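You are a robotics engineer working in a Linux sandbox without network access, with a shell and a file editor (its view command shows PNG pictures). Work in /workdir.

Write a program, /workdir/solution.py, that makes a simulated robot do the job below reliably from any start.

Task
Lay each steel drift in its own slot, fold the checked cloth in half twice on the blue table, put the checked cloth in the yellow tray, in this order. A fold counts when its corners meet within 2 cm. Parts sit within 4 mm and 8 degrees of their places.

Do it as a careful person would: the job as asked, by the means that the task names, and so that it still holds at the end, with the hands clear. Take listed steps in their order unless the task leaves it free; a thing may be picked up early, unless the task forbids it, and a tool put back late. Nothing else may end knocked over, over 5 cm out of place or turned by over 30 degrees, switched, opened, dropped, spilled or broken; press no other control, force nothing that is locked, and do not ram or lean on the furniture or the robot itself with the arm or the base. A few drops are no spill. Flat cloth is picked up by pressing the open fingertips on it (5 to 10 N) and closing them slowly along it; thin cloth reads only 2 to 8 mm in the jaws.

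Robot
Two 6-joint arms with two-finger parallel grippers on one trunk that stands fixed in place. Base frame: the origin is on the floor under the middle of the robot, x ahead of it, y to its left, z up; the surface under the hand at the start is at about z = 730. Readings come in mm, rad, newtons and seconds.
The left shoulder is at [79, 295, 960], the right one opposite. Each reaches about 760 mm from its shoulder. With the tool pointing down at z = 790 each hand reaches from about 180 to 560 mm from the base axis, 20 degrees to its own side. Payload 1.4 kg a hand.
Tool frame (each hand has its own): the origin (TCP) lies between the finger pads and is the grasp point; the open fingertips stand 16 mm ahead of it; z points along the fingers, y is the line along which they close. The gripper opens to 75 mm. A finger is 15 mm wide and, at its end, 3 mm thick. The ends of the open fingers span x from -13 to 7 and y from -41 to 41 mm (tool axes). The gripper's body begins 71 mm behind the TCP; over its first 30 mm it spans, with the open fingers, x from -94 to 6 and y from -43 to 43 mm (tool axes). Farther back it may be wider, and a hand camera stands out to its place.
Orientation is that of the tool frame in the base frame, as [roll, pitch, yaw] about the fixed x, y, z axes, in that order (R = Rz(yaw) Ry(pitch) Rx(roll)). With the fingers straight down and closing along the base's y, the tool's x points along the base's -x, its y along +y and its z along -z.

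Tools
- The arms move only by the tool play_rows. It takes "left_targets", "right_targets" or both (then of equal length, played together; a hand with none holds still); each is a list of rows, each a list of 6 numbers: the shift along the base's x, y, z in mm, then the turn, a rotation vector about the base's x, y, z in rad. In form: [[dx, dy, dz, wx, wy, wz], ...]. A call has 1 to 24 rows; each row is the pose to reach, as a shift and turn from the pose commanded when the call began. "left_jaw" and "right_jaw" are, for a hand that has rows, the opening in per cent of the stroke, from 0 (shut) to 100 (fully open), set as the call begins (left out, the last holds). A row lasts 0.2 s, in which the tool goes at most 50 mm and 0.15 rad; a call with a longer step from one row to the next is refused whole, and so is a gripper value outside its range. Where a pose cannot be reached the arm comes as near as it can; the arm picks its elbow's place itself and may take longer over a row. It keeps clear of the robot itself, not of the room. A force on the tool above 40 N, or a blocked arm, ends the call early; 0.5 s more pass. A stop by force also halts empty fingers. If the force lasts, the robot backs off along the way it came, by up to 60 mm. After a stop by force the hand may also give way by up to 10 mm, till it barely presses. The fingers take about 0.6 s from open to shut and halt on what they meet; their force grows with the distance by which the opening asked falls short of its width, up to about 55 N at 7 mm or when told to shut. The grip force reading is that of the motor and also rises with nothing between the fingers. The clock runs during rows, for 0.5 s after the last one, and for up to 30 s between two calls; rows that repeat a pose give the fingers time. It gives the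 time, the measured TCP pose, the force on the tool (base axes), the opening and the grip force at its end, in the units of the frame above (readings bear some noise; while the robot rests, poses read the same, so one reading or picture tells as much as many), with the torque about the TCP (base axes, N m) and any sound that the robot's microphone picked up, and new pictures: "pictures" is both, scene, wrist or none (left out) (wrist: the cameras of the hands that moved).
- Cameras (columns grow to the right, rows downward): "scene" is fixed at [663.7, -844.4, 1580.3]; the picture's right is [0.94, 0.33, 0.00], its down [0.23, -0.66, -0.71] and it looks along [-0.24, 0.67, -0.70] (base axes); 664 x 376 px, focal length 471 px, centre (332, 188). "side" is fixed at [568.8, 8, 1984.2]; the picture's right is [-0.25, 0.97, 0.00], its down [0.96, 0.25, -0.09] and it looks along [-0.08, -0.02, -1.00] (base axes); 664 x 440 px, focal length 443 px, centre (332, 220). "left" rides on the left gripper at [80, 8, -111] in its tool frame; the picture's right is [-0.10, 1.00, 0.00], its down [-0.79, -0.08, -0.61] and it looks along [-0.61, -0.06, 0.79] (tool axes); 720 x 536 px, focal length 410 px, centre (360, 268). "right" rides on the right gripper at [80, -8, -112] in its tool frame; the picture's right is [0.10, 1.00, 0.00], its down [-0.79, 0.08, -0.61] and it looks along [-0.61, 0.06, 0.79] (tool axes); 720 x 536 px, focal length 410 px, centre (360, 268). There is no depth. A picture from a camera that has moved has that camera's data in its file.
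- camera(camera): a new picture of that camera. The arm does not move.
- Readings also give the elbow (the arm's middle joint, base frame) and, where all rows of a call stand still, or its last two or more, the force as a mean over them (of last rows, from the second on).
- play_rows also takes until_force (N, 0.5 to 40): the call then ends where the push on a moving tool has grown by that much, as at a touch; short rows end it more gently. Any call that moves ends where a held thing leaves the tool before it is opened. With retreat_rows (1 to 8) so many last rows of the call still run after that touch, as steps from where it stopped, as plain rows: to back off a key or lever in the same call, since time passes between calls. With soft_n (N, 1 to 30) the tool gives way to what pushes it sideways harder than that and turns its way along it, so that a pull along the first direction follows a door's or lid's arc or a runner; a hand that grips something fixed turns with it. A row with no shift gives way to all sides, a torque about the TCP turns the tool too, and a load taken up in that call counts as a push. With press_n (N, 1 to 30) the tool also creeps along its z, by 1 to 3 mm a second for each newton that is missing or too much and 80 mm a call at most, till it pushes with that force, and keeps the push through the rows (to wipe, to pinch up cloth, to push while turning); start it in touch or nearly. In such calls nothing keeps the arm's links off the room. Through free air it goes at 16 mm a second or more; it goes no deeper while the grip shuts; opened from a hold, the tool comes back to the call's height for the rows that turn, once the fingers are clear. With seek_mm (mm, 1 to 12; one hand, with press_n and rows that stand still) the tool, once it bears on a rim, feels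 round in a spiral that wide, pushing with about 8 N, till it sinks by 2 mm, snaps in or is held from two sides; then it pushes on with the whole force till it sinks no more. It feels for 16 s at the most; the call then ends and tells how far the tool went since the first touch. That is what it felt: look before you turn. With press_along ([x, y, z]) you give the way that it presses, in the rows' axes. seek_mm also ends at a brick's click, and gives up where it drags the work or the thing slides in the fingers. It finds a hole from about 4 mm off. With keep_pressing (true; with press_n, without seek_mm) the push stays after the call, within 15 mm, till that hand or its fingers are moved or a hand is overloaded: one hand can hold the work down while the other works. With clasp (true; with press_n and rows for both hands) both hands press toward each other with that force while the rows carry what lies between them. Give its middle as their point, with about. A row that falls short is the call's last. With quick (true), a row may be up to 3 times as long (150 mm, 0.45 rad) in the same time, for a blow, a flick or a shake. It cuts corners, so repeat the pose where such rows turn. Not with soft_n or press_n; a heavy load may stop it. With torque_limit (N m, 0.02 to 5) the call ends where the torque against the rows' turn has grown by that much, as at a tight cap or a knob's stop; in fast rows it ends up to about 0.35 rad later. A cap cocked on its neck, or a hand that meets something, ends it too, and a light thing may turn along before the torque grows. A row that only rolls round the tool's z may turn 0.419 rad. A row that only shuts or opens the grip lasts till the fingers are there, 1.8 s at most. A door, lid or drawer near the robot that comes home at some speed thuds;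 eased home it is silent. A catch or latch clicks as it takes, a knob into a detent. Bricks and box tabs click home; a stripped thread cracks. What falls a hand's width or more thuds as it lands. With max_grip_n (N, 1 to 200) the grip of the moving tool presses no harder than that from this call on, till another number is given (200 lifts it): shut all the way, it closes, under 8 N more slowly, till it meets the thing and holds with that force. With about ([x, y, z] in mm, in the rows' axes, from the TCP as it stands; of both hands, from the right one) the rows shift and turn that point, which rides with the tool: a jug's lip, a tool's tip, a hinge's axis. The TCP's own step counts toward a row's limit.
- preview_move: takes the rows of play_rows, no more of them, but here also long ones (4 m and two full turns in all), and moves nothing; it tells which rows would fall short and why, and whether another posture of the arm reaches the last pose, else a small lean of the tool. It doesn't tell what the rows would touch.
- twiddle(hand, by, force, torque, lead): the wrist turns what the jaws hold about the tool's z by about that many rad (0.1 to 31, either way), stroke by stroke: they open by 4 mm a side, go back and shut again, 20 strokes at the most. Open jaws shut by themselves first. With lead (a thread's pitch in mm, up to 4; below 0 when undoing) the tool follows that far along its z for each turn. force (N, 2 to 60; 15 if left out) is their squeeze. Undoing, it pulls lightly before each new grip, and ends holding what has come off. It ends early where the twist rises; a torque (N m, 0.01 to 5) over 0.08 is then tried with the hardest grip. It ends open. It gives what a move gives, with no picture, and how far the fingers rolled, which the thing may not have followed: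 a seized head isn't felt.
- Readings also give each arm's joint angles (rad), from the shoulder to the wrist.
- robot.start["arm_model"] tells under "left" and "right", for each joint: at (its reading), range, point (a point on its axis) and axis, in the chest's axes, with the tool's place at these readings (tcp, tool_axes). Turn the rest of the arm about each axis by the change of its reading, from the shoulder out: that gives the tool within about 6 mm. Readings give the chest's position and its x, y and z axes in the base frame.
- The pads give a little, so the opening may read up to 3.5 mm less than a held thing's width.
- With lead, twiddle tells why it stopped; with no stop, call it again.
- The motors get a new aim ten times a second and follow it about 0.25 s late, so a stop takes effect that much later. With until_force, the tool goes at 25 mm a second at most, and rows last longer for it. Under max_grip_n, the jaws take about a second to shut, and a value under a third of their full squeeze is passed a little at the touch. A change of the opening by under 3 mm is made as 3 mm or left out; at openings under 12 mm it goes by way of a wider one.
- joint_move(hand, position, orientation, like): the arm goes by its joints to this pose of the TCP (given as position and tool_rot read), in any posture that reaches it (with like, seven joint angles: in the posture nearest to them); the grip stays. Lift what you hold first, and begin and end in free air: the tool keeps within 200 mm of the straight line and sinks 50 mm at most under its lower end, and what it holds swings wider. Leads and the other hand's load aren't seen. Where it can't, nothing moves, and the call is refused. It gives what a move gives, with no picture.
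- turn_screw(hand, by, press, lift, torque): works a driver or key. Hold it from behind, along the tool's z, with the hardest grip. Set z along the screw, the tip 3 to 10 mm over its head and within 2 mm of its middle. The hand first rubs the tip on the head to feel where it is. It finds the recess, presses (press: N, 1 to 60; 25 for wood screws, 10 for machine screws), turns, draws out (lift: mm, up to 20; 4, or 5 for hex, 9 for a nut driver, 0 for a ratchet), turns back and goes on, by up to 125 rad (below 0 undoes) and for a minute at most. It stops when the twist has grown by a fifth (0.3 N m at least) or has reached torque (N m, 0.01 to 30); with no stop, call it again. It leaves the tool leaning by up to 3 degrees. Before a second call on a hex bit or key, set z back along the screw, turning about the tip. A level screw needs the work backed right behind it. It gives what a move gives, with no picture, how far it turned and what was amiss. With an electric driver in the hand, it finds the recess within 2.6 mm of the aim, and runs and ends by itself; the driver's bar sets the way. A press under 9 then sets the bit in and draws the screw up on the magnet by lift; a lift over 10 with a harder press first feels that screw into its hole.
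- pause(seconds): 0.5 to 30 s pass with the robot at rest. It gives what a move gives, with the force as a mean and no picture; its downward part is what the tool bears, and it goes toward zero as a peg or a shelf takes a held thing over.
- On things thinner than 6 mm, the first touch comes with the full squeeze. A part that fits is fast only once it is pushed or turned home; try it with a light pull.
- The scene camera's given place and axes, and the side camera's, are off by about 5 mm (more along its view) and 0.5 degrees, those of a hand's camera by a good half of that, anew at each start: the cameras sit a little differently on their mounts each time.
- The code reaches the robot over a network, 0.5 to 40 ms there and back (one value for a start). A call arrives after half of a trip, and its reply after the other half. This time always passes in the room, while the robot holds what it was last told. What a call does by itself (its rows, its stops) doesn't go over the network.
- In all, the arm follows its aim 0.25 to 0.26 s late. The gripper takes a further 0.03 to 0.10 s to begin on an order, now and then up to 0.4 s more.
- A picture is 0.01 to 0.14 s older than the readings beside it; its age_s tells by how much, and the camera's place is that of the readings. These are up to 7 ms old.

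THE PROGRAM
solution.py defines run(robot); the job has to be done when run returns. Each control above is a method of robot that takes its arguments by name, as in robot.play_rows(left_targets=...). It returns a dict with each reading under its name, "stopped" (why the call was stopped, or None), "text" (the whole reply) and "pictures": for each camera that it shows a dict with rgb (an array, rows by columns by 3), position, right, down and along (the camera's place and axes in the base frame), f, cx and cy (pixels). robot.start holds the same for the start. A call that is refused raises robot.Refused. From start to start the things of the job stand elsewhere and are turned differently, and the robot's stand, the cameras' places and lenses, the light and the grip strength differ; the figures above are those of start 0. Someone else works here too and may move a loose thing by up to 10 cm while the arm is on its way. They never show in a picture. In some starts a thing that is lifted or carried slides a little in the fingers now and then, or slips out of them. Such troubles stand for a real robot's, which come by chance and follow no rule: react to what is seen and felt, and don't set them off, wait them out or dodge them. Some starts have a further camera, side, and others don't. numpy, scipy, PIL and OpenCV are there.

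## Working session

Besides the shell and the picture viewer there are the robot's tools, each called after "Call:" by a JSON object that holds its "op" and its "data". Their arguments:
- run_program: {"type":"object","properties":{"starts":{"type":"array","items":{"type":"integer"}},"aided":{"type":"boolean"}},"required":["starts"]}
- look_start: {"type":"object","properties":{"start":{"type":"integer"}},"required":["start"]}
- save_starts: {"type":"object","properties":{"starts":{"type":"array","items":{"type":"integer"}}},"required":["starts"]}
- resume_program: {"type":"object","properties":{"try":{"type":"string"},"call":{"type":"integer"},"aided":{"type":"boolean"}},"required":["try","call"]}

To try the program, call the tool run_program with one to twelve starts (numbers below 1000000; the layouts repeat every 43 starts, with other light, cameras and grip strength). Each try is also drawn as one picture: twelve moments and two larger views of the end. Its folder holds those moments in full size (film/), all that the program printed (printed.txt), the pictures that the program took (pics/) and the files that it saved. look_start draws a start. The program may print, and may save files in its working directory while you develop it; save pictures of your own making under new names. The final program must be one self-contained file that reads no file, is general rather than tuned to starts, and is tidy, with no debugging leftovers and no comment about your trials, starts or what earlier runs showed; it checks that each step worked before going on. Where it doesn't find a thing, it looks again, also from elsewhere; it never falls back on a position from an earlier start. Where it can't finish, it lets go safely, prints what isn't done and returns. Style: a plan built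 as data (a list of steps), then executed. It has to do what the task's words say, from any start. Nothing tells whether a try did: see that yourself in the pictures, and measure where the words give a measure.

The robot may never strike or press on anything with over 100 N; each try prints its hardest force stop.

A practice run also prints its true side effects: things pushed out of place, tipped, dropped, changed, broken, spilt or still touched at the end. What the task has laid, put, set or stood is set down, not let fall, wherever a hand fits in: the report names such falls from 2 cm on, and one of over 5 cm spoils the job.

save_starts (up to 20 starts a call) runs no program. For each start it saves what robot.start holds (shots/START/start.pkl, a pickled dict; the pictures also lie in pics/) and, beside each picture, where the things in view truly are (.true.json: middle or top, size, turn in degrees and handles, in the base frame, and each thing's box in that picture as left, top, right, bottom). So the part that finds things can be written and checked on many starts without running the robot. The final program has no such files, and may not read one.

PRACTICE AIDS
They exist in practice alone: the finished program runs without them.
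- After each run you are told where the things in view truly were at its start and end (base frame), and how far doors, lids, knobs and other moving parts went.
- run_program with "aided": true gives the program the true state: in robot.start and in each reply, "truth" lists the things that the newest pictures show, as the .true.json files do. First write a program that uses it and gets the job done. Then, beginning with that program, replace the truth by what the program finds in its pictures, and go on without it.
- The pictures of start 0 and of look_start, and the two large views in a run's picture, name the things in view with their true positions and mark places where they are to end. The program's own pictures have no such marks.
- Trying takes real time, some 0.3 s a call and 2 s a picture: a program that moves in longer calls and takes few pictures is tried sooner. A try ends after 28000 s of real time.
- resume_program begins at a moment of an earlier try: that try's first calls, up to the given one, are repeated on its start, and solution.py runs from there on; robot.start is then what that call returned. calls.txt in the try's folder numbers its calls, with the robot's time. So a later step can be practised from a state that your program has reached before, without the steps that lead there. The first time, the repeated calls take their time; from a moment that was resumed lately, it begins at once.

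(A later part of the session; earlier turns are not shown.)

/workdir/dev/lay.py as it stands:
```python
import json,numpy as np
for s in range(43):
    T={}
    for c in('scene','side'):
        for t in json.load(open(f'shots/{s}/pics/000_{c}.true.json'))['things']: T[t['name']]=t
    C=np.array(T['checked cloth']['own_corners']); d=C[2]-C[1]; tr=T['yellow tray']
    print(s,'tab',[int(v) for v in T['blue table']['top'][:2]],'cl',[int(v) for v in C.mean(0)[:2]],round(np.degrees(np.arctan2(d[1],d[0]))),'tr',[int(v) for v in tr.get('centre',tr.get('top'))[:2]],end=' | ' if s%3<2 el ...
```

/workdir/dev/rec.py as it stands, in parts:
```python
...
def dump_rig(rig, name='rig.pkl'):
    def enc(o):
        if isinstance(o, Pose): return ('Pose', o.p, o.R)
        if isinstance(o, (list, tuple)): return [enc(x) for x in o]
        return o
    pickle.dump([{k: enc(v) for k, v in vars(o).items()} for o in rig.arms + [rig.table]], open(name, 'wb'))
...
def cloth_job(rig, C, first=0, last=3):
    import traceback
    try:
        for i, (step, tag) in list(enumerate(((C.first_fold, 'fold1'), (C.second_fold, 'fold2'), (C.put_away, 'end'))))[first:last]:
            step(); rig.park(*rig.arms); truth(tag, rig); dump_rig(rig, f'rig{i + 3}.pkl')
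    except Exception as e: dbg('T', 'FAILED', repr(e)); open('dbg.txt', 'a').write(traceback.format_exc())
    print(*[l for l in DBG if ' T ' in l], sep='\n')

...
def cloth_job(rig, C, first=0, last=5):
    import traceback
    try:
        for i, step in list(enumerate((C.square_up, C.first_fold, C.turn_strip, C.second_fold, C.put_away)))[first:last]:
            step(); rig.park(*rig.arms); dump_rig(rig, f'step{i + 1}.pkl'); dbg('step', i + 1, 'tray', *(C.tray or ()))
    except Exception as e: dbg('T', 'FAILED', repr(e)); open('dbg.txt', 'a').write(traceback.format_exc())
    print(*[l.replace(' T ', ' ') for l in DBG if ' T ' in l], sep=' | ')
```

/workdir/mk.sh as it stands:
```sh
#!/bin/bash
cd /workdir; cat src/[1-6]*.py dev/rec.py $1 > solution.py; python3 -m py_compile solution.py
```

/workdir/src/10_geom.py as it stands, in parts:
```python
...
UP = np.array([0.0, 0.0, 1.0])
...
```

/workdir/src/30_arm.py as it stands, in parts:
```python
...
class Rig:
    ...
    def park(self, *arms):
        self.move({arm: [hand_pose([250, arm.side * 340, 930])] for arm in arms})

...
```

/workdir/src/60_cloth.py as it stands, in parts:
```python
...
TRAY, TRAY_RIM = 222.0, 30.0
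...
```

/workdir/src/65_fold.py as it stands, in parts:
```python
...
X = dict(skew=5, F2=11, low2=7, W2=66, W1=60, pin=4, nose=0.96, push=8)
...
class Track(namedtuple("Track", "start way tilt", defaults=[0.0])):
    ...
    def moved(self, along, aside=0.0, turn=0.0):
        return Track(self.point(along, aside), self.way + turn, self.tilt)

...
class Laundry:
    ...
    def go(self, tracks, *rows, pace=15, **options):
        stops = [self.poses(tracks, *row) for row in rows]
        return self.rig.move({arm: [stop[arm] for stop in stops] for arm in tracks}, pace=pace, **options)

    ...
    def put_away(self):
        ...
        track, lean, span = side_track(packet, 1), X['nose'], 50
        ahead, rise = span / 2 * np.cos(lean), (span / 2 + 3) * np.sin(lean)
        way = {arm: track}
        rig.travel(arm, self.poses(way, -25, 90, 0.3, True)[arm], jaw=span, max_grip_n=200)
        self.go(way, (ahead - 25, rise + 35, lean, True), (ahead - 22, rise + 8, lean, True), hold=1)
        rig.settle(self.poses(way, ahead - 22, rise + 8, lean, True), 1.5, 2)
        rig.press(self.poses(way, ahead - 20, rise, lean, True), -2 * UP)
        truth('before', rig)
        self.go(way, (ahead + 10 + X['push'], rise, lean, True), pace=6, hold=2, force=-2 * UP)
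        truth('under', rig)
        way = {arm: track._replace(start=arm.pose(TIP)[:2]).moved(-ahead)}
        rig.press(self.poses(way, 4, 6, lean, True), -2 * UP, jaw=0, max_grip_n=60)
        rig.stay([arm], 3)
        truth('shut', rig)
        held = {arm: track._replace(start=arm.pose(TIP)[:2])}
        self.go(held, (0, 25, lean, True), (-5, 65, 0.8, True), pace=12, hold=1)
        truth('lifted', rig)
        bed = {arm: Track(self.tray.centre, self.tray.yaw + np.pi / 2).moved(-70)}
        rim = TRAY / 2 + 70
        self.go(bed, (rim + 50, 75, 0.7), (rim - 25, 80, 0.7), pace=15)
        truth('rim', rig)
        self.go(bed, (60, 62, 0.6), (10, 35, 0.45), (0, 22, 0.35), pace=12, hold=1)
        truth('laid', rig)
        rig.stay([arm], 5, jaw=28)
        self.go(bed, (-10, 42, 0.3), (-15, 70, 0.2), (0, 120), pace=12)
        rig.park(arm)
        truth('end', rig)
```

```bash
cd /workdir; cat src/30_arm.py; cat dev/rec.py dev/e31.py dev/e40.py
```

```text
# ---------------------------------------------------------------- the arms

STROKE = 75.0
TIP = np.array([0.0, 0.0, 16.0])
FINGER = np.array([[-49.3, 1.89, -34.87], [-5.2, -0.4, 15.4], [5.42, 0.43, 15.76], [6.21, 2.39, 15.83],
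                   [6.49, 7.14, -11.96], [7.23, 23.52, -52.97], [4.9, 23.6, -61.3]])
HAND = np.array([[x, y, z] for y in (-1, 1) for x, y, z in (
    (0, 42 * y, 16), (5, 55 * y, -58), (-94, 46 * y, -71), (-94, 46 * y, -110), (100, 32 * y, -100),
    (100, 32 * y, -135), (-85, 38 * y, -200), (-5, 38 * y, -200))])
JOINTS = [0, 1, 3, 4, 5, 6]
JOINT_PLAY = np.array([0.003, 0.011, 0.006, 0.004, 0.004, 0.004])
JOINT_STIFFNESS = np.array([75.0, 75.0, 75.0, 15.0, 15.0, 15.0]) * 1000


def hand_pose(p, yaw=0.0, tilt=0.0):
    """Fingers down, closing across the heading yaw, their tips swung along it by tilt."""
    return Pose(p, rot(UP * yaw) @ rot([0, -tilt, 0]) @ np.diag([-1.0, 1.0, -1.0]))


def tips_at(p, yaw=0.0, tilt=0.0):
    pose = hand_pose(p, yaw, tilt)
    return pose.shifted(-pose.R @ TIP)


def finger(side, opening):
    return (FINGER + [0, opening / 2, 0]) * [1, side, 1]


def cross_matrix(v):
    return np.array([[0, -v[2], v[1]], [v[2], 0, -v[0]], [-v[1], v[0], 0]])


class Arm:
    """One arm. Its poses are true ones, in the table's frame: the readings are corrected
    by a model of the joints' errors that is learnt from the hand camera's pictures."""

    def __init__(self, name, start):
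        self.name, self.side = name, 1 if name == "left" else -1
        model = start["arm_model"][name]
        chest = Pose(start["chest position"], np.array(start["chest axes"]).T)
        self.rest, self.limits = np.array(model["at"])[JOINTS], np.array(model["range"])[JOINTS].T
        self.points, self.axes = chest(model["point"])[JOINTS], unit(np.array(model["axis"])[JOINTS] @ chest.R.T)
        u, _, vt = np.linalg.svd(np.array(model["tool_axes"]).T)
        self.tool = chest * Pose(model["tcp"], u @ vt)
        self.fixes, self.finger_fits, self.load = [], [], 0.0
        self.learn()
        self.take(start)
        self.aim = self.read
        self.drawn_mount = self.mount = self.read.inv() * View(start["pictures"][name]).pose

    def take(self, reply):
        self.read = Pose(reply[self.name + "_position"],
                         Rotation.from_euler("xyz", reply[self.name + "_tool_rot"]).as_matrix())
        self.q = self.solve(self.read, np.array(reply[self.name + "_joint angles"])[JOINTS])[0]
        self.opening = reply[self.name + "_gripper_width"]
        self.force = np.array(reply[self.name + "_ft_force"])

    def forward(self, q):
        """The tool's pose as it would be read, and its Jacobian."""
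        link, points, axes = Pose(np.zeros(3), np.eye(3)), [], []
        for point, axis, angle in zip(self.points, self.axes, q - self.rest):
            points.append(link(point))
            axes.append(link.R @ axis)
            turn = rot(axis * angle)
            link = link * Pose(point - turn @ point, turn)
        tool = link * self.tool
        return tool, np.vstack([np.cross(axes, tool.p - points).T, np.transpose(axes)])

    def solve(self, pose, q, correct=False):
        scale = np.array([1, 1, 1, 200, 200, 200])
        for _ in range(25):
            tool, jac = self.forward(q)
            miss = (tool.moved(self.error(q)) if correct else tool).step_to(pose) * scale
            if norm(miss) < 0.03:
                break
            jac = jac * scale[:, None]
            step = np.linalg.solve(jac.T @ jac + 30 * np.eye(6), jac.T @ miss)
            q = q + step * min(1, 0.5 / abs(step).max())
            q[2] = max(q[2], 0.1)
        return q, norm(miss)

    def joints_for(self, pose, bend=0.3):
        """Joint readings that truly give this pose, or None if it is out of reach."""
        swing = heading(pose.p - self.points[0])
        twist = wrap(swing - heading(pose.R[:, 1]) + np.pi / 2)
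        guess = np.array([-self.side * swing, 0.7, 1.3, 1.1, np.pi / 2, -self.side * twist])
        q, miss = self.solve(pose, guess, True)
        inside = (q > self.limits[0] + 0.05).all() and (q < self.limits[1] - 0.05).all()
        return q if miss < 1 and inside and q[2] > bend and self.clear_of_body(self.forward(q)[0]) else None

    def clear_of_body(self, read):
        """Whether camera and gripper keep off the arm's own foot and the beam that it stands on."""
        camera = [80, 8 * self.side, -111]
        x, y, z = read([camera] + [[0, across, back] for across in (-38, 38) for back in (10, -50, -110)]).T
        beam = np.hypot(np.maximum(x - 160, 0), np.maximum(abs(z - 815) - 20, 0))
        foot = np.hypot(x - self.points[0][0], y - self.points[0][1]) - 65 + np.maximum(z - 1000, 0)
        return min(beam.min(), foot.min()) > 34

    def bend(self, q, force):
        """How much farther the soft joints must be told to go for the tool to push with this force."""
        return self.forward(q)[1][:3].T @ (force + UP * self.load) / JOINT_STIFFNESS

    def error_terms(self, q):
        """Unit causes of error: those that hold everywhere, and those near this posture only."""
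        tool, jac = self.forward(q)
        frame = np.eye(6)
        frame[:3, 3:] = -cross_matrix(tool.p - [500, 0, TABLE])
        growth = np.r_[tool.p - [500, 0, TABLE], 0, 0, 0][:, None]
        return np.hstack([0.04 * jac, 0.04 * jac * jac[2] / 500, frame * [12, 12, 3, 0.006, 0.006, 0.012],
                          0.01 * growth, np.kron(np.diag([2, 0.006]), tool.R)]), 0.003 * jac

    @staticmethod
    def nearness(a, b):
        return np.exp(-((a[:, None] - b[None]) ** 2).sum(2) / 0.6)

    def learn(self):
        """Fit the errors to the pictures so far, as a Gaussian process."""
        fixes = self.fixes[:8] + self.fixes[8:][-24:]
        self.known = np.array([q for q, _, _ in fixes]).reshape(-1, 6)
        self.wide, self.near = np.zeros((0, 25)), np.zeros((0, 6))
        errors, noise = np.zeros((len(fixes), 6)), np.zeros((6 * len(fixes),) * 2)
        for i, (q, camera, covariance) in enumerate(fixes):
            wide, near = self.error_terms(q)
            self.wide, self.near = np.vstack([self.wide, wide]), np.vstack([self.near, near])
            tool = camera * self.mount.inv()
            errors[i] = self.forward(q)[0].step_to(tool)
            lever = np.eye(6)
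            lever[:3, 3:] = -cross_matrix(tool.p - camera.p)
            noise[6 * i:6 * i + 6, 6 * i:6 * i + 6] = (4 * lever @ covariance @ lever.T
                                                       + np.diag([0.4] * 3 + [0.0015] * 3) ** 2)
        local = np.kron(self.nearness(self.known, self.known), np.ones((6, 6))) * (self.near @ self.near.T)
        self.weights = np.linalg.solve(self.wide @ self.wide.T + local + noise, errors.ravel())

    def error(self, q):
        wide, near = self.error_terms(q)
        local = np.repeat(self.nearness(q[None], self.known)[0], 6) * self.weights
        return wide @ (self.wide.T @ self.weights) + near @ (self.near.T @ local)

    @property
    def pose(self):
        return self.read.moved(self.error(self.q))

    def view(self, picture):
        """This hand's picture, with the gripper marked as hidden."""
        view = View(picture).seen_from(self.mount)
        for side in (-1, 1):
            fill(view.hidden, view.project(np.vstack([finger(side, self.opening),
                                                      [[-45, side * (self.opening / 2 + 30), -62]]])))
        fill(view.hidden, view.project([[x, y, z] for x, z in ((7, -66), (-60, -37), (7, -100))
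                                        for y in (-75, 75)]))
        view.hidden = cv2.dilate(view.hidden, disk(4))
        return view.seen_from(self.pose * self.mount)

    def find_mount(self, view):
        """Find how the camera sits on the hand, from the outline of the open fingers."""
        edges, polarity = [], []
        for side in (-1, 1):
            corners = finger(side, self.opening)
            for a, b, count in zip(corners, corners[1:], (4, 1, 1, 3, 4)):
                edges += list(pieces(a, b, norm(b - a) / count))
                polarity += [-side] * count
        edges = np.array(edges)

        def mount(x):
            return self.drawn_mount * Pose(x[:3], rot(x[3:]))

        step, _, _, found = fit_edges(view, lambda x: (edges, np.array(polarity)),
                                      lambda x, e: view.seen_from(mount(x)).project(e),
                                      [2.5, 2.5, 6] + [0.005] * 3)
        if np.percentile(found, 25) > 0.4:
            self.finger_fits.append(step)
            self.mount = mount(np.median(self.finger_fits, axis=0))


class Rig:
    """The robot: moves its arms in true coordinates and takes located pictures."""

    def __init__(self, robot):
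        self.robot = robot
        self.left, self.right = self.arms = [Arm(name, robot.start) for name in ("left", "right")]
        self.table, self.pictures = None, {}

    def play(self, paths, jaw=None, **options):
        """Play poses (as read) for each arm, leaving out any that it falls short of. Returns why it stopped, or None."""
        count = max(len(path) for path in paths.values())
        queue = [{arm: path[min(i, len(path) - 1)] for arm, path in paths.items()} for i in range(count)]
        while queue:
            steps = {arm: arm.aim.step_to(pose) for arm, pose in queue[0].items()}
            longest = max(max(norm(step[:3]) / 48, norm(step[3:]) / 0.145) for step in steps.values())
            parts = int(longest / (3 if options.get("quick") else 1)) + 1
            rows = [{arm: arm.aim.moved(step * k / parts) for arm, step in steps.items()} for k in range(1, parts)]
            bridge = len(rows)
            rows = (rows + queue)[:24]
            call = {}
            for arm in paths:
                call[arm.name + "_targets"] = [arm.aim.step_to(row[arm]).tolist() for row in rows]
                arm.aim = rows[-1][arm]
                if jaw is not None:
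                    call[arm.name + "_jaw"] = float(np.clip(100 * jaw / STROKE, 0, 100))
            reply = self.robot.play_rows(**call, **options)
            self.pictures = reply["pictures"]
            short = re.search(r"out of reach.*?row (\d+)", reply["text"])
            for arm in self.arms:
                arm.take(reply)
                if arm in paths and (reply["stopped"] or short):
                    arm.aim = arm.read
            if reply["stopped"]:
                return reply["stopped"]
            queue = queue[max((int(short[1]) if short else len(rows)) - bridge, 1):]
        return None

    def move(self, goals, pace=35.0, hold=0, force=0.0, **options):
        """Take each arm through its list of true poses, all in step, at pace mm a row, pushing with force."""
        stops = {}
        for arm, poses in goals.items():
            joints = [arm.joints_for(pose, 0.15) for pose in poses]
            if any(q is None for q in joints):
                raise Trouble(f"a pose is out of the {arm.name} arm's reach")
            stops[arm] = [arm.solve(arm.aim, arm.q)[0]]
            lag = stops[arm][0] - arm.q - arm.bend(arm.q, force)
            for before, q in zip([arm.q] + joints, joints):
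                way = np.sign(q - before)
                keep = (abs(q - before) < 0.0015) | ((abs(q - before) < 0.05) & (lag * way > JOINT_PLAY))
                lag = np.where(keep, lag, way * JOINT_PLAY)
                stops[arm].append(q + lag + arm.bend(q, force))
        paths = {arm: [] for arm in goals}
        for leg in range(len(stops[arm]) - 1):
            def between(arm, t):
                return arm.forward(stops[arm][leg] * (1 - t) + stops[arm][leg + 1] * t)[0]

            count = 1
            for arm in goals:
                poses = [between(arm, t) for t in np.linspace(0, 1, 5)]
                steps = np.array([a.step_to(b) for a, b in zip(poses, poses[1:])])
                count = max(count, 4 * norm(steps[:, :3]).max() / pace, 4 * norm(steps[:, 3:]).max() / max(0.13, pace / 380))
            for arm in goals:
                paths[arm] += [between(arm, t) for t in np.linspace(0, 1, int(np.ceil(count)) + 1)[1:]]
        return self.play({arm: path + path[-1:] * hold for arm, path in paths.items()}, **options)

    def press(self, goals, force, rows=4, **options):
        """Push at these poses with this force: a vector, or one for each arm."""
        paths, forces = {}, force if isinstance(force, dict) else dict.fromkeys(goals, force)
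        for arm, pose in goals.items():
            force = forces[arm]
            q = arm.joints_for(pose, 0.15)
            if q is None:
                raise Trouble(f"a pose is out of the {arm.name} arm's reach")
            friction = JOINT_PLAY * np.clip((arm.bend(q, force) - arm.bend(q, 0)) / 0.01, -1, 1)
            start, end = arm.solve(arm.aim, arm.q)[0], q + arm.bend(q, force) + friction
            paths[arm] = [arm.forward(start + (end - start) * t)[0] for t in np.arange(1, rows + 1) / rows]
        return self.play({arm: path + path[-1:] for arm, path in paths.items()}, **options)

    def overhang(self, pose):
        """How far the hand at this pose is too near the far wall and the left one."""
        return np.maximum(pose(HAND)[:, :2].max(0) - self.table.far_corner + [22, 18], 0)

    def reaches(self, arm, *poses, bend=0.55):
        return all(not self.overhang(pose).any() and arm.joints_for(pose, bend) is not None for pose in poses)

    def way(self, arm, start, goal):
        """Poses from start to goal that keep the fingers near the straight line and the hand off the walls."""
        a, b = arm.solve(start, arm.q, True)[0], arm.joints_for(goal, 0.15)
        if b is None:
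            raise Trouble(f"a pose is out of the {arm.name} arm's reach")
        poses = []
        for t in np.linspace(0, 1, int(max(norm(goal.p - start.p) / 60, abs(b - a).max() / 0.35)) + 2)[1:-1]:
            q = a + (b - a) * t
            swung = arm.forward(q)[0].moved(arm.error(q))
            straight = Pose(start.p + (goal.p - start.p) * t, swung.R)
            choices = [straight, Pose(at(swung.p, straight.p[2]), swung.R)]
            choices += [straight.shifted([out, 0, 0]) for out in (20, 40, 60, 90)]
            choices = [pose.shifted(-at(self.overhang(pose), 0)) for pose in choices]
            poses += [pose for pose in choices if arm.joints_for(pose, 0.2) is not None][:1]
        return poses + [goal]

    def travel(self, arm, *stops, **options):
        poses = [arm.pose]
        for stop in stops:
            poses += self.way(arm, poses[-1], stop)
        return self.move({arm: poses[1:]}, **options)

    def settle(self, goals, within=1.0, tries=3):
        """Work against the joints' friction till each arm is at its goal."""
        for _ in range(tries):
            misses = {arm: arm.pose.step_to(goal) for arm, goal in goals.items()}
            off = {arm: [goals[arm]] for arm, miss in misses.items()
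                   if norm(miss[:3]) > within or norm(miss[3:]) > 0.01 * within}
            if not off:
                return
            self.move(off, hold=1)

    def stay(self, arms, rows, **options):
        return self.play({arm: [arm.aim] * rows for arm in arms}, **options)

    def put_down(self, arm):
        """Lower whatever this hand holds till it rests, let go and rise."""
        if 1 < arm.opening < 25:
            depth = max(arm.pose(TIP)[2] - TABLE - 2, 1)
            self.play({arm: [arm.aim.shifted(-UP * down) for down in np.linspace(0, depth, int(depth / 10) + 2)[1:]]},
                      until_force=12)
            arm.load = 0.0
            self.stay([arm], 4, jaw=35)
            self.play({arm: [arm.aim.shifted(UP * rise) for rise in (15, 35, 60)]})

    def park(self, *arms):
        self.move({arm: [hand_pose([250, arm.side * 340, 930])] for arm in arms})

    def scene(self):
        view = View(self.robot.camera(camera="scene")["pictures"]["scene"])
        return view.seen_from(self.table.eye) if self.table else view

    def snap(self, arm):
        self.stay([arm], 1, pictures="wrist")
        return arm.view(self.pictures[arm.name])

    def look(self, arm):
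        """A picture of this hand's camera, located against the table where that shows."""
        view = self.snap(arm)
        if arm.opening > 70 and len(arm.finger_fits) < 5:
            arm.find_mount(view)
            view = arm.view(self.pictures[arm.name])
        return self.place(arm, arm.q, view)

    def look_at(self, arm, target, focus, yaws=(0.0, -0.5, 0.5, -1.0, 1.0)):
        """Look with the target at the point focus of the tool's frame. None if no such pose is in reach."""
        for tilts in ((0.1, 0.0, 0.2, -0.1), (0.3, -0.2, 0.4, -0.3, 0.5)):
            for yaw in yaws:
                for tilt in tilts:
                    pose = hand_pose(target, yaw, tilt)
                    pose = pose.shifted(-pose.R @ focus)
                    if self.reaches(arm, pose):
                        self.travel(arm, pose, jaw=STROKE)
                        return self.look(arm)
        return None

    def place(self, arm, q, view):
        rough = len(arm.fixes) < 3
        fix = self.table.locate(view, [30] * 3 + [0.08] * 3 if rough else [6] * 3 + [0.02] * 3)
        if rough and fix and fix.agreement < 0.9:
            fix = self.table.locate(view.seen_from(fix.pose), [30] * 3 + [0.08] * 3)
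        view.fix = fix if fix and fix.agreement > 0.82 else None
        if view.fix:
            arm.fixes.append((q, fix.pose, fix.covariance))
            arm.learn()
            view.pose = arm.forward(q)[0].moved(arm.error(q)) * arm.mount
        return view


import pickle, time
np.set_printoptions(suppress=True, precision=2, linewidth=200)
class Rec:
    def __init__(s, robot):
        s.r = robot; s.start = robot.start; s.Refused = robot.Refused; s.log = [('start', {}, robot.start)]; s.truth = {}; s.note(robot.start)
    def note(s, o):
        for t in o.get('truth') or []: s.truth[t['name']] = t
        s.last = o
    def __getattr__(s, name):
        def f(**k):
            o = getattr(s.r, name)(**k); s.log.append((name, k, o)); s.note(o)
            odd = o.get('stopped') or ('REACH' if 'out of reach' in o['text'] and 'out of reach' not in s.log[-2][2]['text'] else None)
            if odd:
                dbg('odd', odd[:110]); s.odd = vars(s).get('odd', 0) + 1
                if s.odd < 4: print(' ', len(s.log) - 1, odd.replace('stopped in row', '')[:62])
            return o
        return f
    def save(s): pickle.dump(s.log, open('log.pkl', 'wb'))
    @property
    def n(s): return len(s.log) - 1
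DEG = np.array([1, 1, 1, 57.3, 57.3, 57.3])
import os
def dump_rig(rig, name='rig.pkl'):
    def enc(o):
        if isinstance(o, Pose): return ('Pose', o.p, o.R)
        if isinstance(o, (list, tuple)): return [enc(x) for x in o]
        return o
    pickle.dump([{k: enc(v) for k, v in vars(o).items()} for o in rig.arms + [rig.table]], open(name, 'wb'))
def load_rig(R, path):
    def dec(o):
        if isinstance(o, tuple): return Pose(*o[1:])
        if isinstance(o, list): return [dec(x) for x in o]
        return o
    objs = [object.__new__(c) for c in (Arm, Arm, Table)]
    for o, d in zip(objs, pickle.load(open(path, 'rb'))): vars(o).update({k: dec(v) for k, v in d.items()})
    rig = object.__new__(Rig); rig.robot = R; rig.left, rig.right = rig.arms = objs[:2]; rig.table = objs[2]; rig.pictures = {}
    return rig
def ticket(name):
    for i in range(1000):
        try: os.mkdir(f'/workdir/dev/tickets/{name}_{i}'); return i
        except FileExistsError: pass
def run(robot):
    R = Rec(robot)
    try: go(R)
    finally: R.save()
DBG = []
def dbg(*a):
    DBG.append(' '.join(str(np.round(x, 2) if isinstance(x, (float, np.floating)) else np.round(x, 1) if isinstance(x, np.ndarray) else x) for x in (REC[0].n if REC else 0,) + a))
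    open('dbg.txt', 'a').write(DBG[-1] + '\n')
REC = []
def run(robot):
    R = Rec(robot); REC.append(R)
    try: go(R)
    finally: R.save()

def truth(tag, rig, pictures='both'):
    R = REC[0]
    if not R.truth: return
    rig.stay(rig.arms, 1, pictures=pictures); t = R.truth['checked cloth']; c = np.array(t['own_corners'])
    dbg('T', tag, ' '.join(','.join(str(int(v)) for v in p) for p in np.r_[c[:1] - [0, 0, 731], c[1:] - at(c[0], 731)]), 'top', t.get('top_z'), 'pairs', int(norm(c[0] - c[3])), int(norm(c[1] - c[2])), 'all', int(norm(c[:, None] - c).max()), 'jaws', *[a.opening for a in rig.arms])
def resume(R, run, name):
    rig = load_rig(R, f'/workdir/runs/{run}/{name}.pkl'); l = [l for l in open(f'/workdir/runs/{run}/dbg.txt') if ' board ' in l][0]
    v = np.array(re.findall(r'[-\d.]+', l.split('board')[1]), float); R.truth.setdefault('x', 0)
    open('dbg.txt', 'a').write(l); return rig, Laundry(rig, flat_pose(v[:3], v[3]))
def corners(rig, N, t):
    rig.stay(rig.arms, 1, pictures='scene'); c = np.array(REC[0].truth['checked cloth']['own_corners']) - at(N, 731)
    return (c @ rot(UP * t)).round().astype(int)
def catch_up(rig, run, first, last):
    log = pickle.load(open(f'/workdir/runs/{run}/log.pkl', 'rb'))
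    for n, k, o in log[first + 1:last + 1]:
        if n != 'play_rows': continue
        for a in rig.arms:
            a.take(o)
            if a.name + '_targets' in k: a.aim = a.read if o['stopped'] or 'out of reach' in o['text'] else a.aim.moved(np.array(k[a.name + '_targets'][-1]))

def which(R, pattern):
    import glob
    for d in sorted(glob.glob(f'/workdir/runs/{pattern}')):
        log = pickle.load(open(d + '/log.pkl', 'rb'))
        if any(abs(o.get('time_s', -9) - R.start['time_s']) < .3 and norm(np.subtract(o.get('right_position', 0), R.start['right_position'])) < .6 for _, _, o in log): return d.split('/')[-1]

def truth(tag, rig, pictures='both'):
    R = REC[0]
    if not R.truth: return
    rig.stay(rig.arms, 1, pictures=pictures); t = R.truth['checked cloth']; c = np.array(t['own_corners'])
    rel = lambda v: ','.join(str(int(x)) for x in v); worst = int(norm(c[:, None] - c).max())
    if tag in ('fold1', 'hanging'): dbg('T', tag, 'L', rel(c[3] - c[0]), 'R', rel(c[2] - c[1]), 'top', int(t['top_z'] - 730), 'jaws', *[a.opening for a in rig.arms])
    elif tag in ('fold2', 'end'): dbg('T', tag, *[rel((c[i] - c[1])[:2]) for i in (2, 3, 0)], 'ALL', worst, 'top', int(t['top_z'] - 730))
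    else: dbg('t', tag, *[rel(p - [0, 0, 731]) for p in c], 'jaws', *[a.opening for a in rig.arms])
def cloth_job(rig, C, first=0, last=3):
    import traceback
    try:
        for i, (step, tag) in list(enumerate(((C.first_fold, 'fold1'), (C.second_fold, 'fold2'), (C.put_away, 'end'))))[first:last]:
            step(); rig.park(*rig.arms); truth(tag, rig); dump_rig(rig, f'rig{i + 3}.pkl')
    except Exception as e: dbg('T', 'FAILED', repr(e)); open('dbg.txt', 'a').write(traceback.format_exc())
    print(*[l for l in DBG if ' T ' in l], sep='\n')

def truth(tag, rig, pictures='both'):
    R = REC[0]
    if not R.truth: return
    rig.stay(rig.arms, 1, pictures=pictures); t = R.truth['checked cloth']; c = np.array(t['own_corners'])
    rel = lambda v: ','.join(str(int(x)) for x in v); worst = int(norm(c[:, None] - c).max())

    if tag == 'fold1': dbg('T', tag, 'L', rel(c[0] - c[3]), 'R', rel(c[1] - c[2]), 'top', int(t['top_z'] - 730))
    elif tag in ('fold2', 'end'): dbg('T', tag, *[rel(c[i] - c[3]) for i in (0, 1, 2)], 'ALL', worst, 'top', int(t['top_z'] - 730))
    else: dbg('t', tag, *[rel(p - [0, 0, 731]) for p in c], 'jaws', *[a.opening for a in rig.arms])

def cloth_job(rig, C, first=0, last=5):
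    import traceback
    try:
        for i, step in list(enumerate((C.square_up, C.first_fold, C.turn_strip, C.second_fold, C.put_away)))[first:last]:
            step(); rig.park(*rig.arms); dump_rig(rig, f'step{i + 1}.pkl'); dbg('step', i + 1, 'tray', *(C.tray or ()))
    except Exception as e: dbg('T', 'FAILED', repr(e)); open('dbg.txt', 'a').write(traceback.format_exc())
    print(*[l.replace(' T ', ' ') for l in DBG if ' T ' in l], sep=' | ')
VAR = [dict(skew=5)]
def go(R):
    rig = Rig(R); calibrate(rig); dump_rig(rig); B = Workbench(rig); B.find_board(); dbg('board', B.board.p, B.board.yaw)
    try:
        for insist in (False, True):
            for d in DRIFTS[::-1]: B.lay(d, insist)
    except Trouble as e: dbg('T', 'FAILED', e)
    rig.park(*rig.arms); dump_rig(rig, 'step0.pkl'); dbg('step', 0)
    k = ticket('y'); X.update(VAR[k % len(VAR)]); print('variant', k % len(VAR))
    cloth_job(rig, Laundry(rig, B.board))
def go(R):
    run = which(R, '09[05]_start*'); rig, C = resume(R, run, 'step4')
    for a in rig.arms: a.take(R.start); a.aim = a.read
    truth('fold2', rig); C.turn_packet(); rig.park(*rig.arms); dump_rig(rig, 'step5.pkl'); dbg('step', 5, 'tray', *C.tray); C.put_away()
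    print(*[l for l in DBG if ' T ' in l or ' t ' in l], sep='\n')
```

```bash
cd /workdir; python3 - <<'E'
import re
p='src/65_fold.py'; s=open(p).read()
s=s.replace("""        self.go(way, (ahead + 10 + X['push'], rise, lean, True), pace=6, hold=2, force=-2 * UP)
""","""        self.go(way, (ahead - 18, rise + 2, lean, True), (ahead + 10 + X['push'], rise + 2, lean, True), pace=8, hold=2)
""")
s=s.replace("""np.pi / 2).moved(-70)}
        rim = TRAY / 2 + 70""","""np.pi / 2).moved(-62)}
        rim = TRAY / 2 + 62""")
s=s.replace("self.go(bed, (60, 62, 0.6), (10, 35, 0.45), (0, 22, 0.35), pace=12, hold=1)","self.go(bed, (60, 62, 0.45), (10, 35, 0.2), (0, 22, 0.1), pace=12, hold=1)")
s=s.replace("self.go(bed, (-10, 42, 0.3), (-15, 70, 0.2), (0, 120), pace=12)","self.go(bed, (-6, 42, 0.05), (-8, 70), (0, 120), pace=12)")
open(p,'w').write(s)
p='dev/rec.py'; s=open(p).read()
s=s.replace("def cloth_job(rig, C, first=0, last=5):","def cloth_job(rig, C, first=0, last=6):").replace("C.second_fold, C.put_away)))[first:last]:\n            step(); rig.park(*rig.arms); dump_rig(rig, f'step","C.second_fold, C.turn_packet, C.put_away)))[first:last]:\n            step(); rig.park(*rig.arms); dump_rig(rig, f'step")
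open(p,'w').write(s)
E
grep -n "turn_packet" dev/rec.py; ./mk.sh dev/e31.py; cat src/40_survey.py; python3 dev/lay.py | head -50
```

```text
113:        for i, step in list(enumerate((C.square_up, C.first_fold, C.turn_strip, C.second_fold, C.turn_packet, C.put_away)))[first:last]:


# ---------------------------------------------------------------- getting to know the arms

def calibrate(rig):
    """Map the table, then let both hands look at it from several sides to learn their true poses."""
    rig.park(*rig.arms)
    scene = rig.scene()
    table = rig.table = Table(scene)
    near, middle = table.near_corner[0], table.far_corner[1] - TABLE_SIZE[1] / 2
    looks = {rig.left: [(500, 250, 900, 0.0, 0.2), (near + 90, middle + 230, 880, 0.0, 0.0),
                        (near + 170, middle + 400, 880, -0.9, 0.0), (near + 190, middle + 130, 880, 0.9, 0.0),
                        (560, 200, 820, -0.3, 0.4)],
             rig.right: [(500, -250, 900, 0.0, 0.2), (400, 0, 880, 0.9, 0.0), (380, -230, 860, 1.8, 0.0),
                         (560, -130, 820, 0.3, 0.4)]}
    taken = []
    for arm, places in looks.items():
        for *p, yaw, tilt in places:
            pose = hand_pose(p, yaw, tilt)
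            if arm.joints_for(pose) is not None:
                rig.move({arm: [pose]}, jaw=STROKE)
                taken.append((arm, arm.q, rig.look(arm)))
        rig.park(arm)
    for _ in range(3):
        tilt = sum((view.fix.scene_tilt for _, _, view in taken if view.fix), np.eye(2, 3) / 0.01 ** 2)
        scene.pose = scene.pose.moved(np.r_[0, 0, 0, 2 * np.linalg.solve(tilt[:, :2], tilt[:, 2]), 0])
        rig.table = Table(scene)
        for arm in rig.arms:
            arm.fixes = []
        for arm, q, view in sorted(taken, key=lambda look: look[2].fix is None):
            if not view.fix and arm.fixes:
                view.pose = arm.forward(q)[0].moved(arm.error(q)) * arm.mount
            rig.place(arm, q, view)
    for arm in rig.arms:
        if len(arm.fixes) < 2:
            raise Trouble(f"the {arm.name} hand's camera cannot find the table")
    return [view for arm, _, view in taken if arm is rig.left]
0 tab [545, -15] cl [494, -94] 8 tr [422, -390] | 1 tab [545, 35] cl [487, -34] 7 tr [429, -353] | 2 tab [595, -15] cl [518, -72] 8 tr [495, -387]
3 tab [545, 35] cl [437, -30] 9 tr [479, -329] | 4 tab [595, 35] cl [516, -30] 11 tr [560, -338] | 5 tab [545, -15] cl [521, -91] 6 tr [504, -377]
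6 tab [545, -15] cl [487, -84] 7 tr [534, -403] | 7 tab [545, 35] cl [450, -38] 3 tr [461, -355] | 8 tab [595, 35] cl [564, -28] 2 tr [587, -342]
9 tab [545, 35] cl [487, -34] 7 tr [568, -346] | 10 tab [595, -15] cl [537, -84] 7 tr [522, -403] | 11 tab [595, 35] cl [548, -40] 8 tr [542, -329]
12 tab [595, -15] cl [603, -86] 4 tr [562, -370] | 13 tab [595, 35] cl [537, -34] 7 tr [587, -355] | 14 tab [495, 35] cl [443, -48] 8 tr [374, -344]
15 tab [595, -65] cl [576, -138] 5 tr [439, -448] | 16 tab [595, 35] cl [506, -25] 10 tr [613, -318] | 17 tab [495, 35] cl [480, -16] 5 tr [390, -348]
18 tab [495, -15] cl [437, -84] 7 tr [510, -387] | 19 tab [495, 35] cl [476, -14] 14 tr [377, -344] | 20 tab [545, 85] cl [487, 15] 7 tr [602, -293]
21 tab [495, 35] cl [437, -34] 7 tr [471, -320] | 22 tab [545, -15] cl [487, -84] 7 tr [464, -406] | 23 tab [545, -65] cl [466, -125] 0 tr [386, -449]
24 tab [545, -15] cl [468, -83] 9 tr [429, -382] | 25 tab [545, -15] cl [494, -92] 8 tr [483, -386] | 26 tab [545, -15] cl [487, -84] 7 tr [488, -407]
27 tab [495, 35] cl [437, -34] 7 tr [396, -344] | 28 tab [545, -15] cl [473, -68] 4 tr [530, -381] | 29 tab [545, -15] cl [470, -66] 6 tr [483, -405]
30 tab [545, -15] cl [487, -84] 7 tr [502, -407] | 31 tab [545, -15] cl [487, -84] 7 tr [557, -367] | 32 tab [595, -65] cl [487, -137] 7 tr [566, -421]
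33 tab [595, 85] cl [588, 33] -1 tr [474, -305] | 34 tab [495, 85] cl [428, 27] 7 tr [400, -293] | 35 tab [545, 85] cl [467, 6] 8 tr [529, -282]
36 tab [595, 35] cl [519, -25] 5 tr [511, -344] | 37 tab [495, 35] cl [404, -37] 8 tr [476, -342] | 38 tab [545, 85] cl [471, 20] 7 tr [444, -292]
39 tab [595, 35] cl [582, -30] 6 tr [592, -336] | 40 tab [595, -15] cl [537, -84] 7 tr [541, -387] | 41 tab [545, -15] cl [487, -84] 7 tr [427, -397]
42 tab [545, 35] cl [467, -45] 7 tr [509, -340] | 
```

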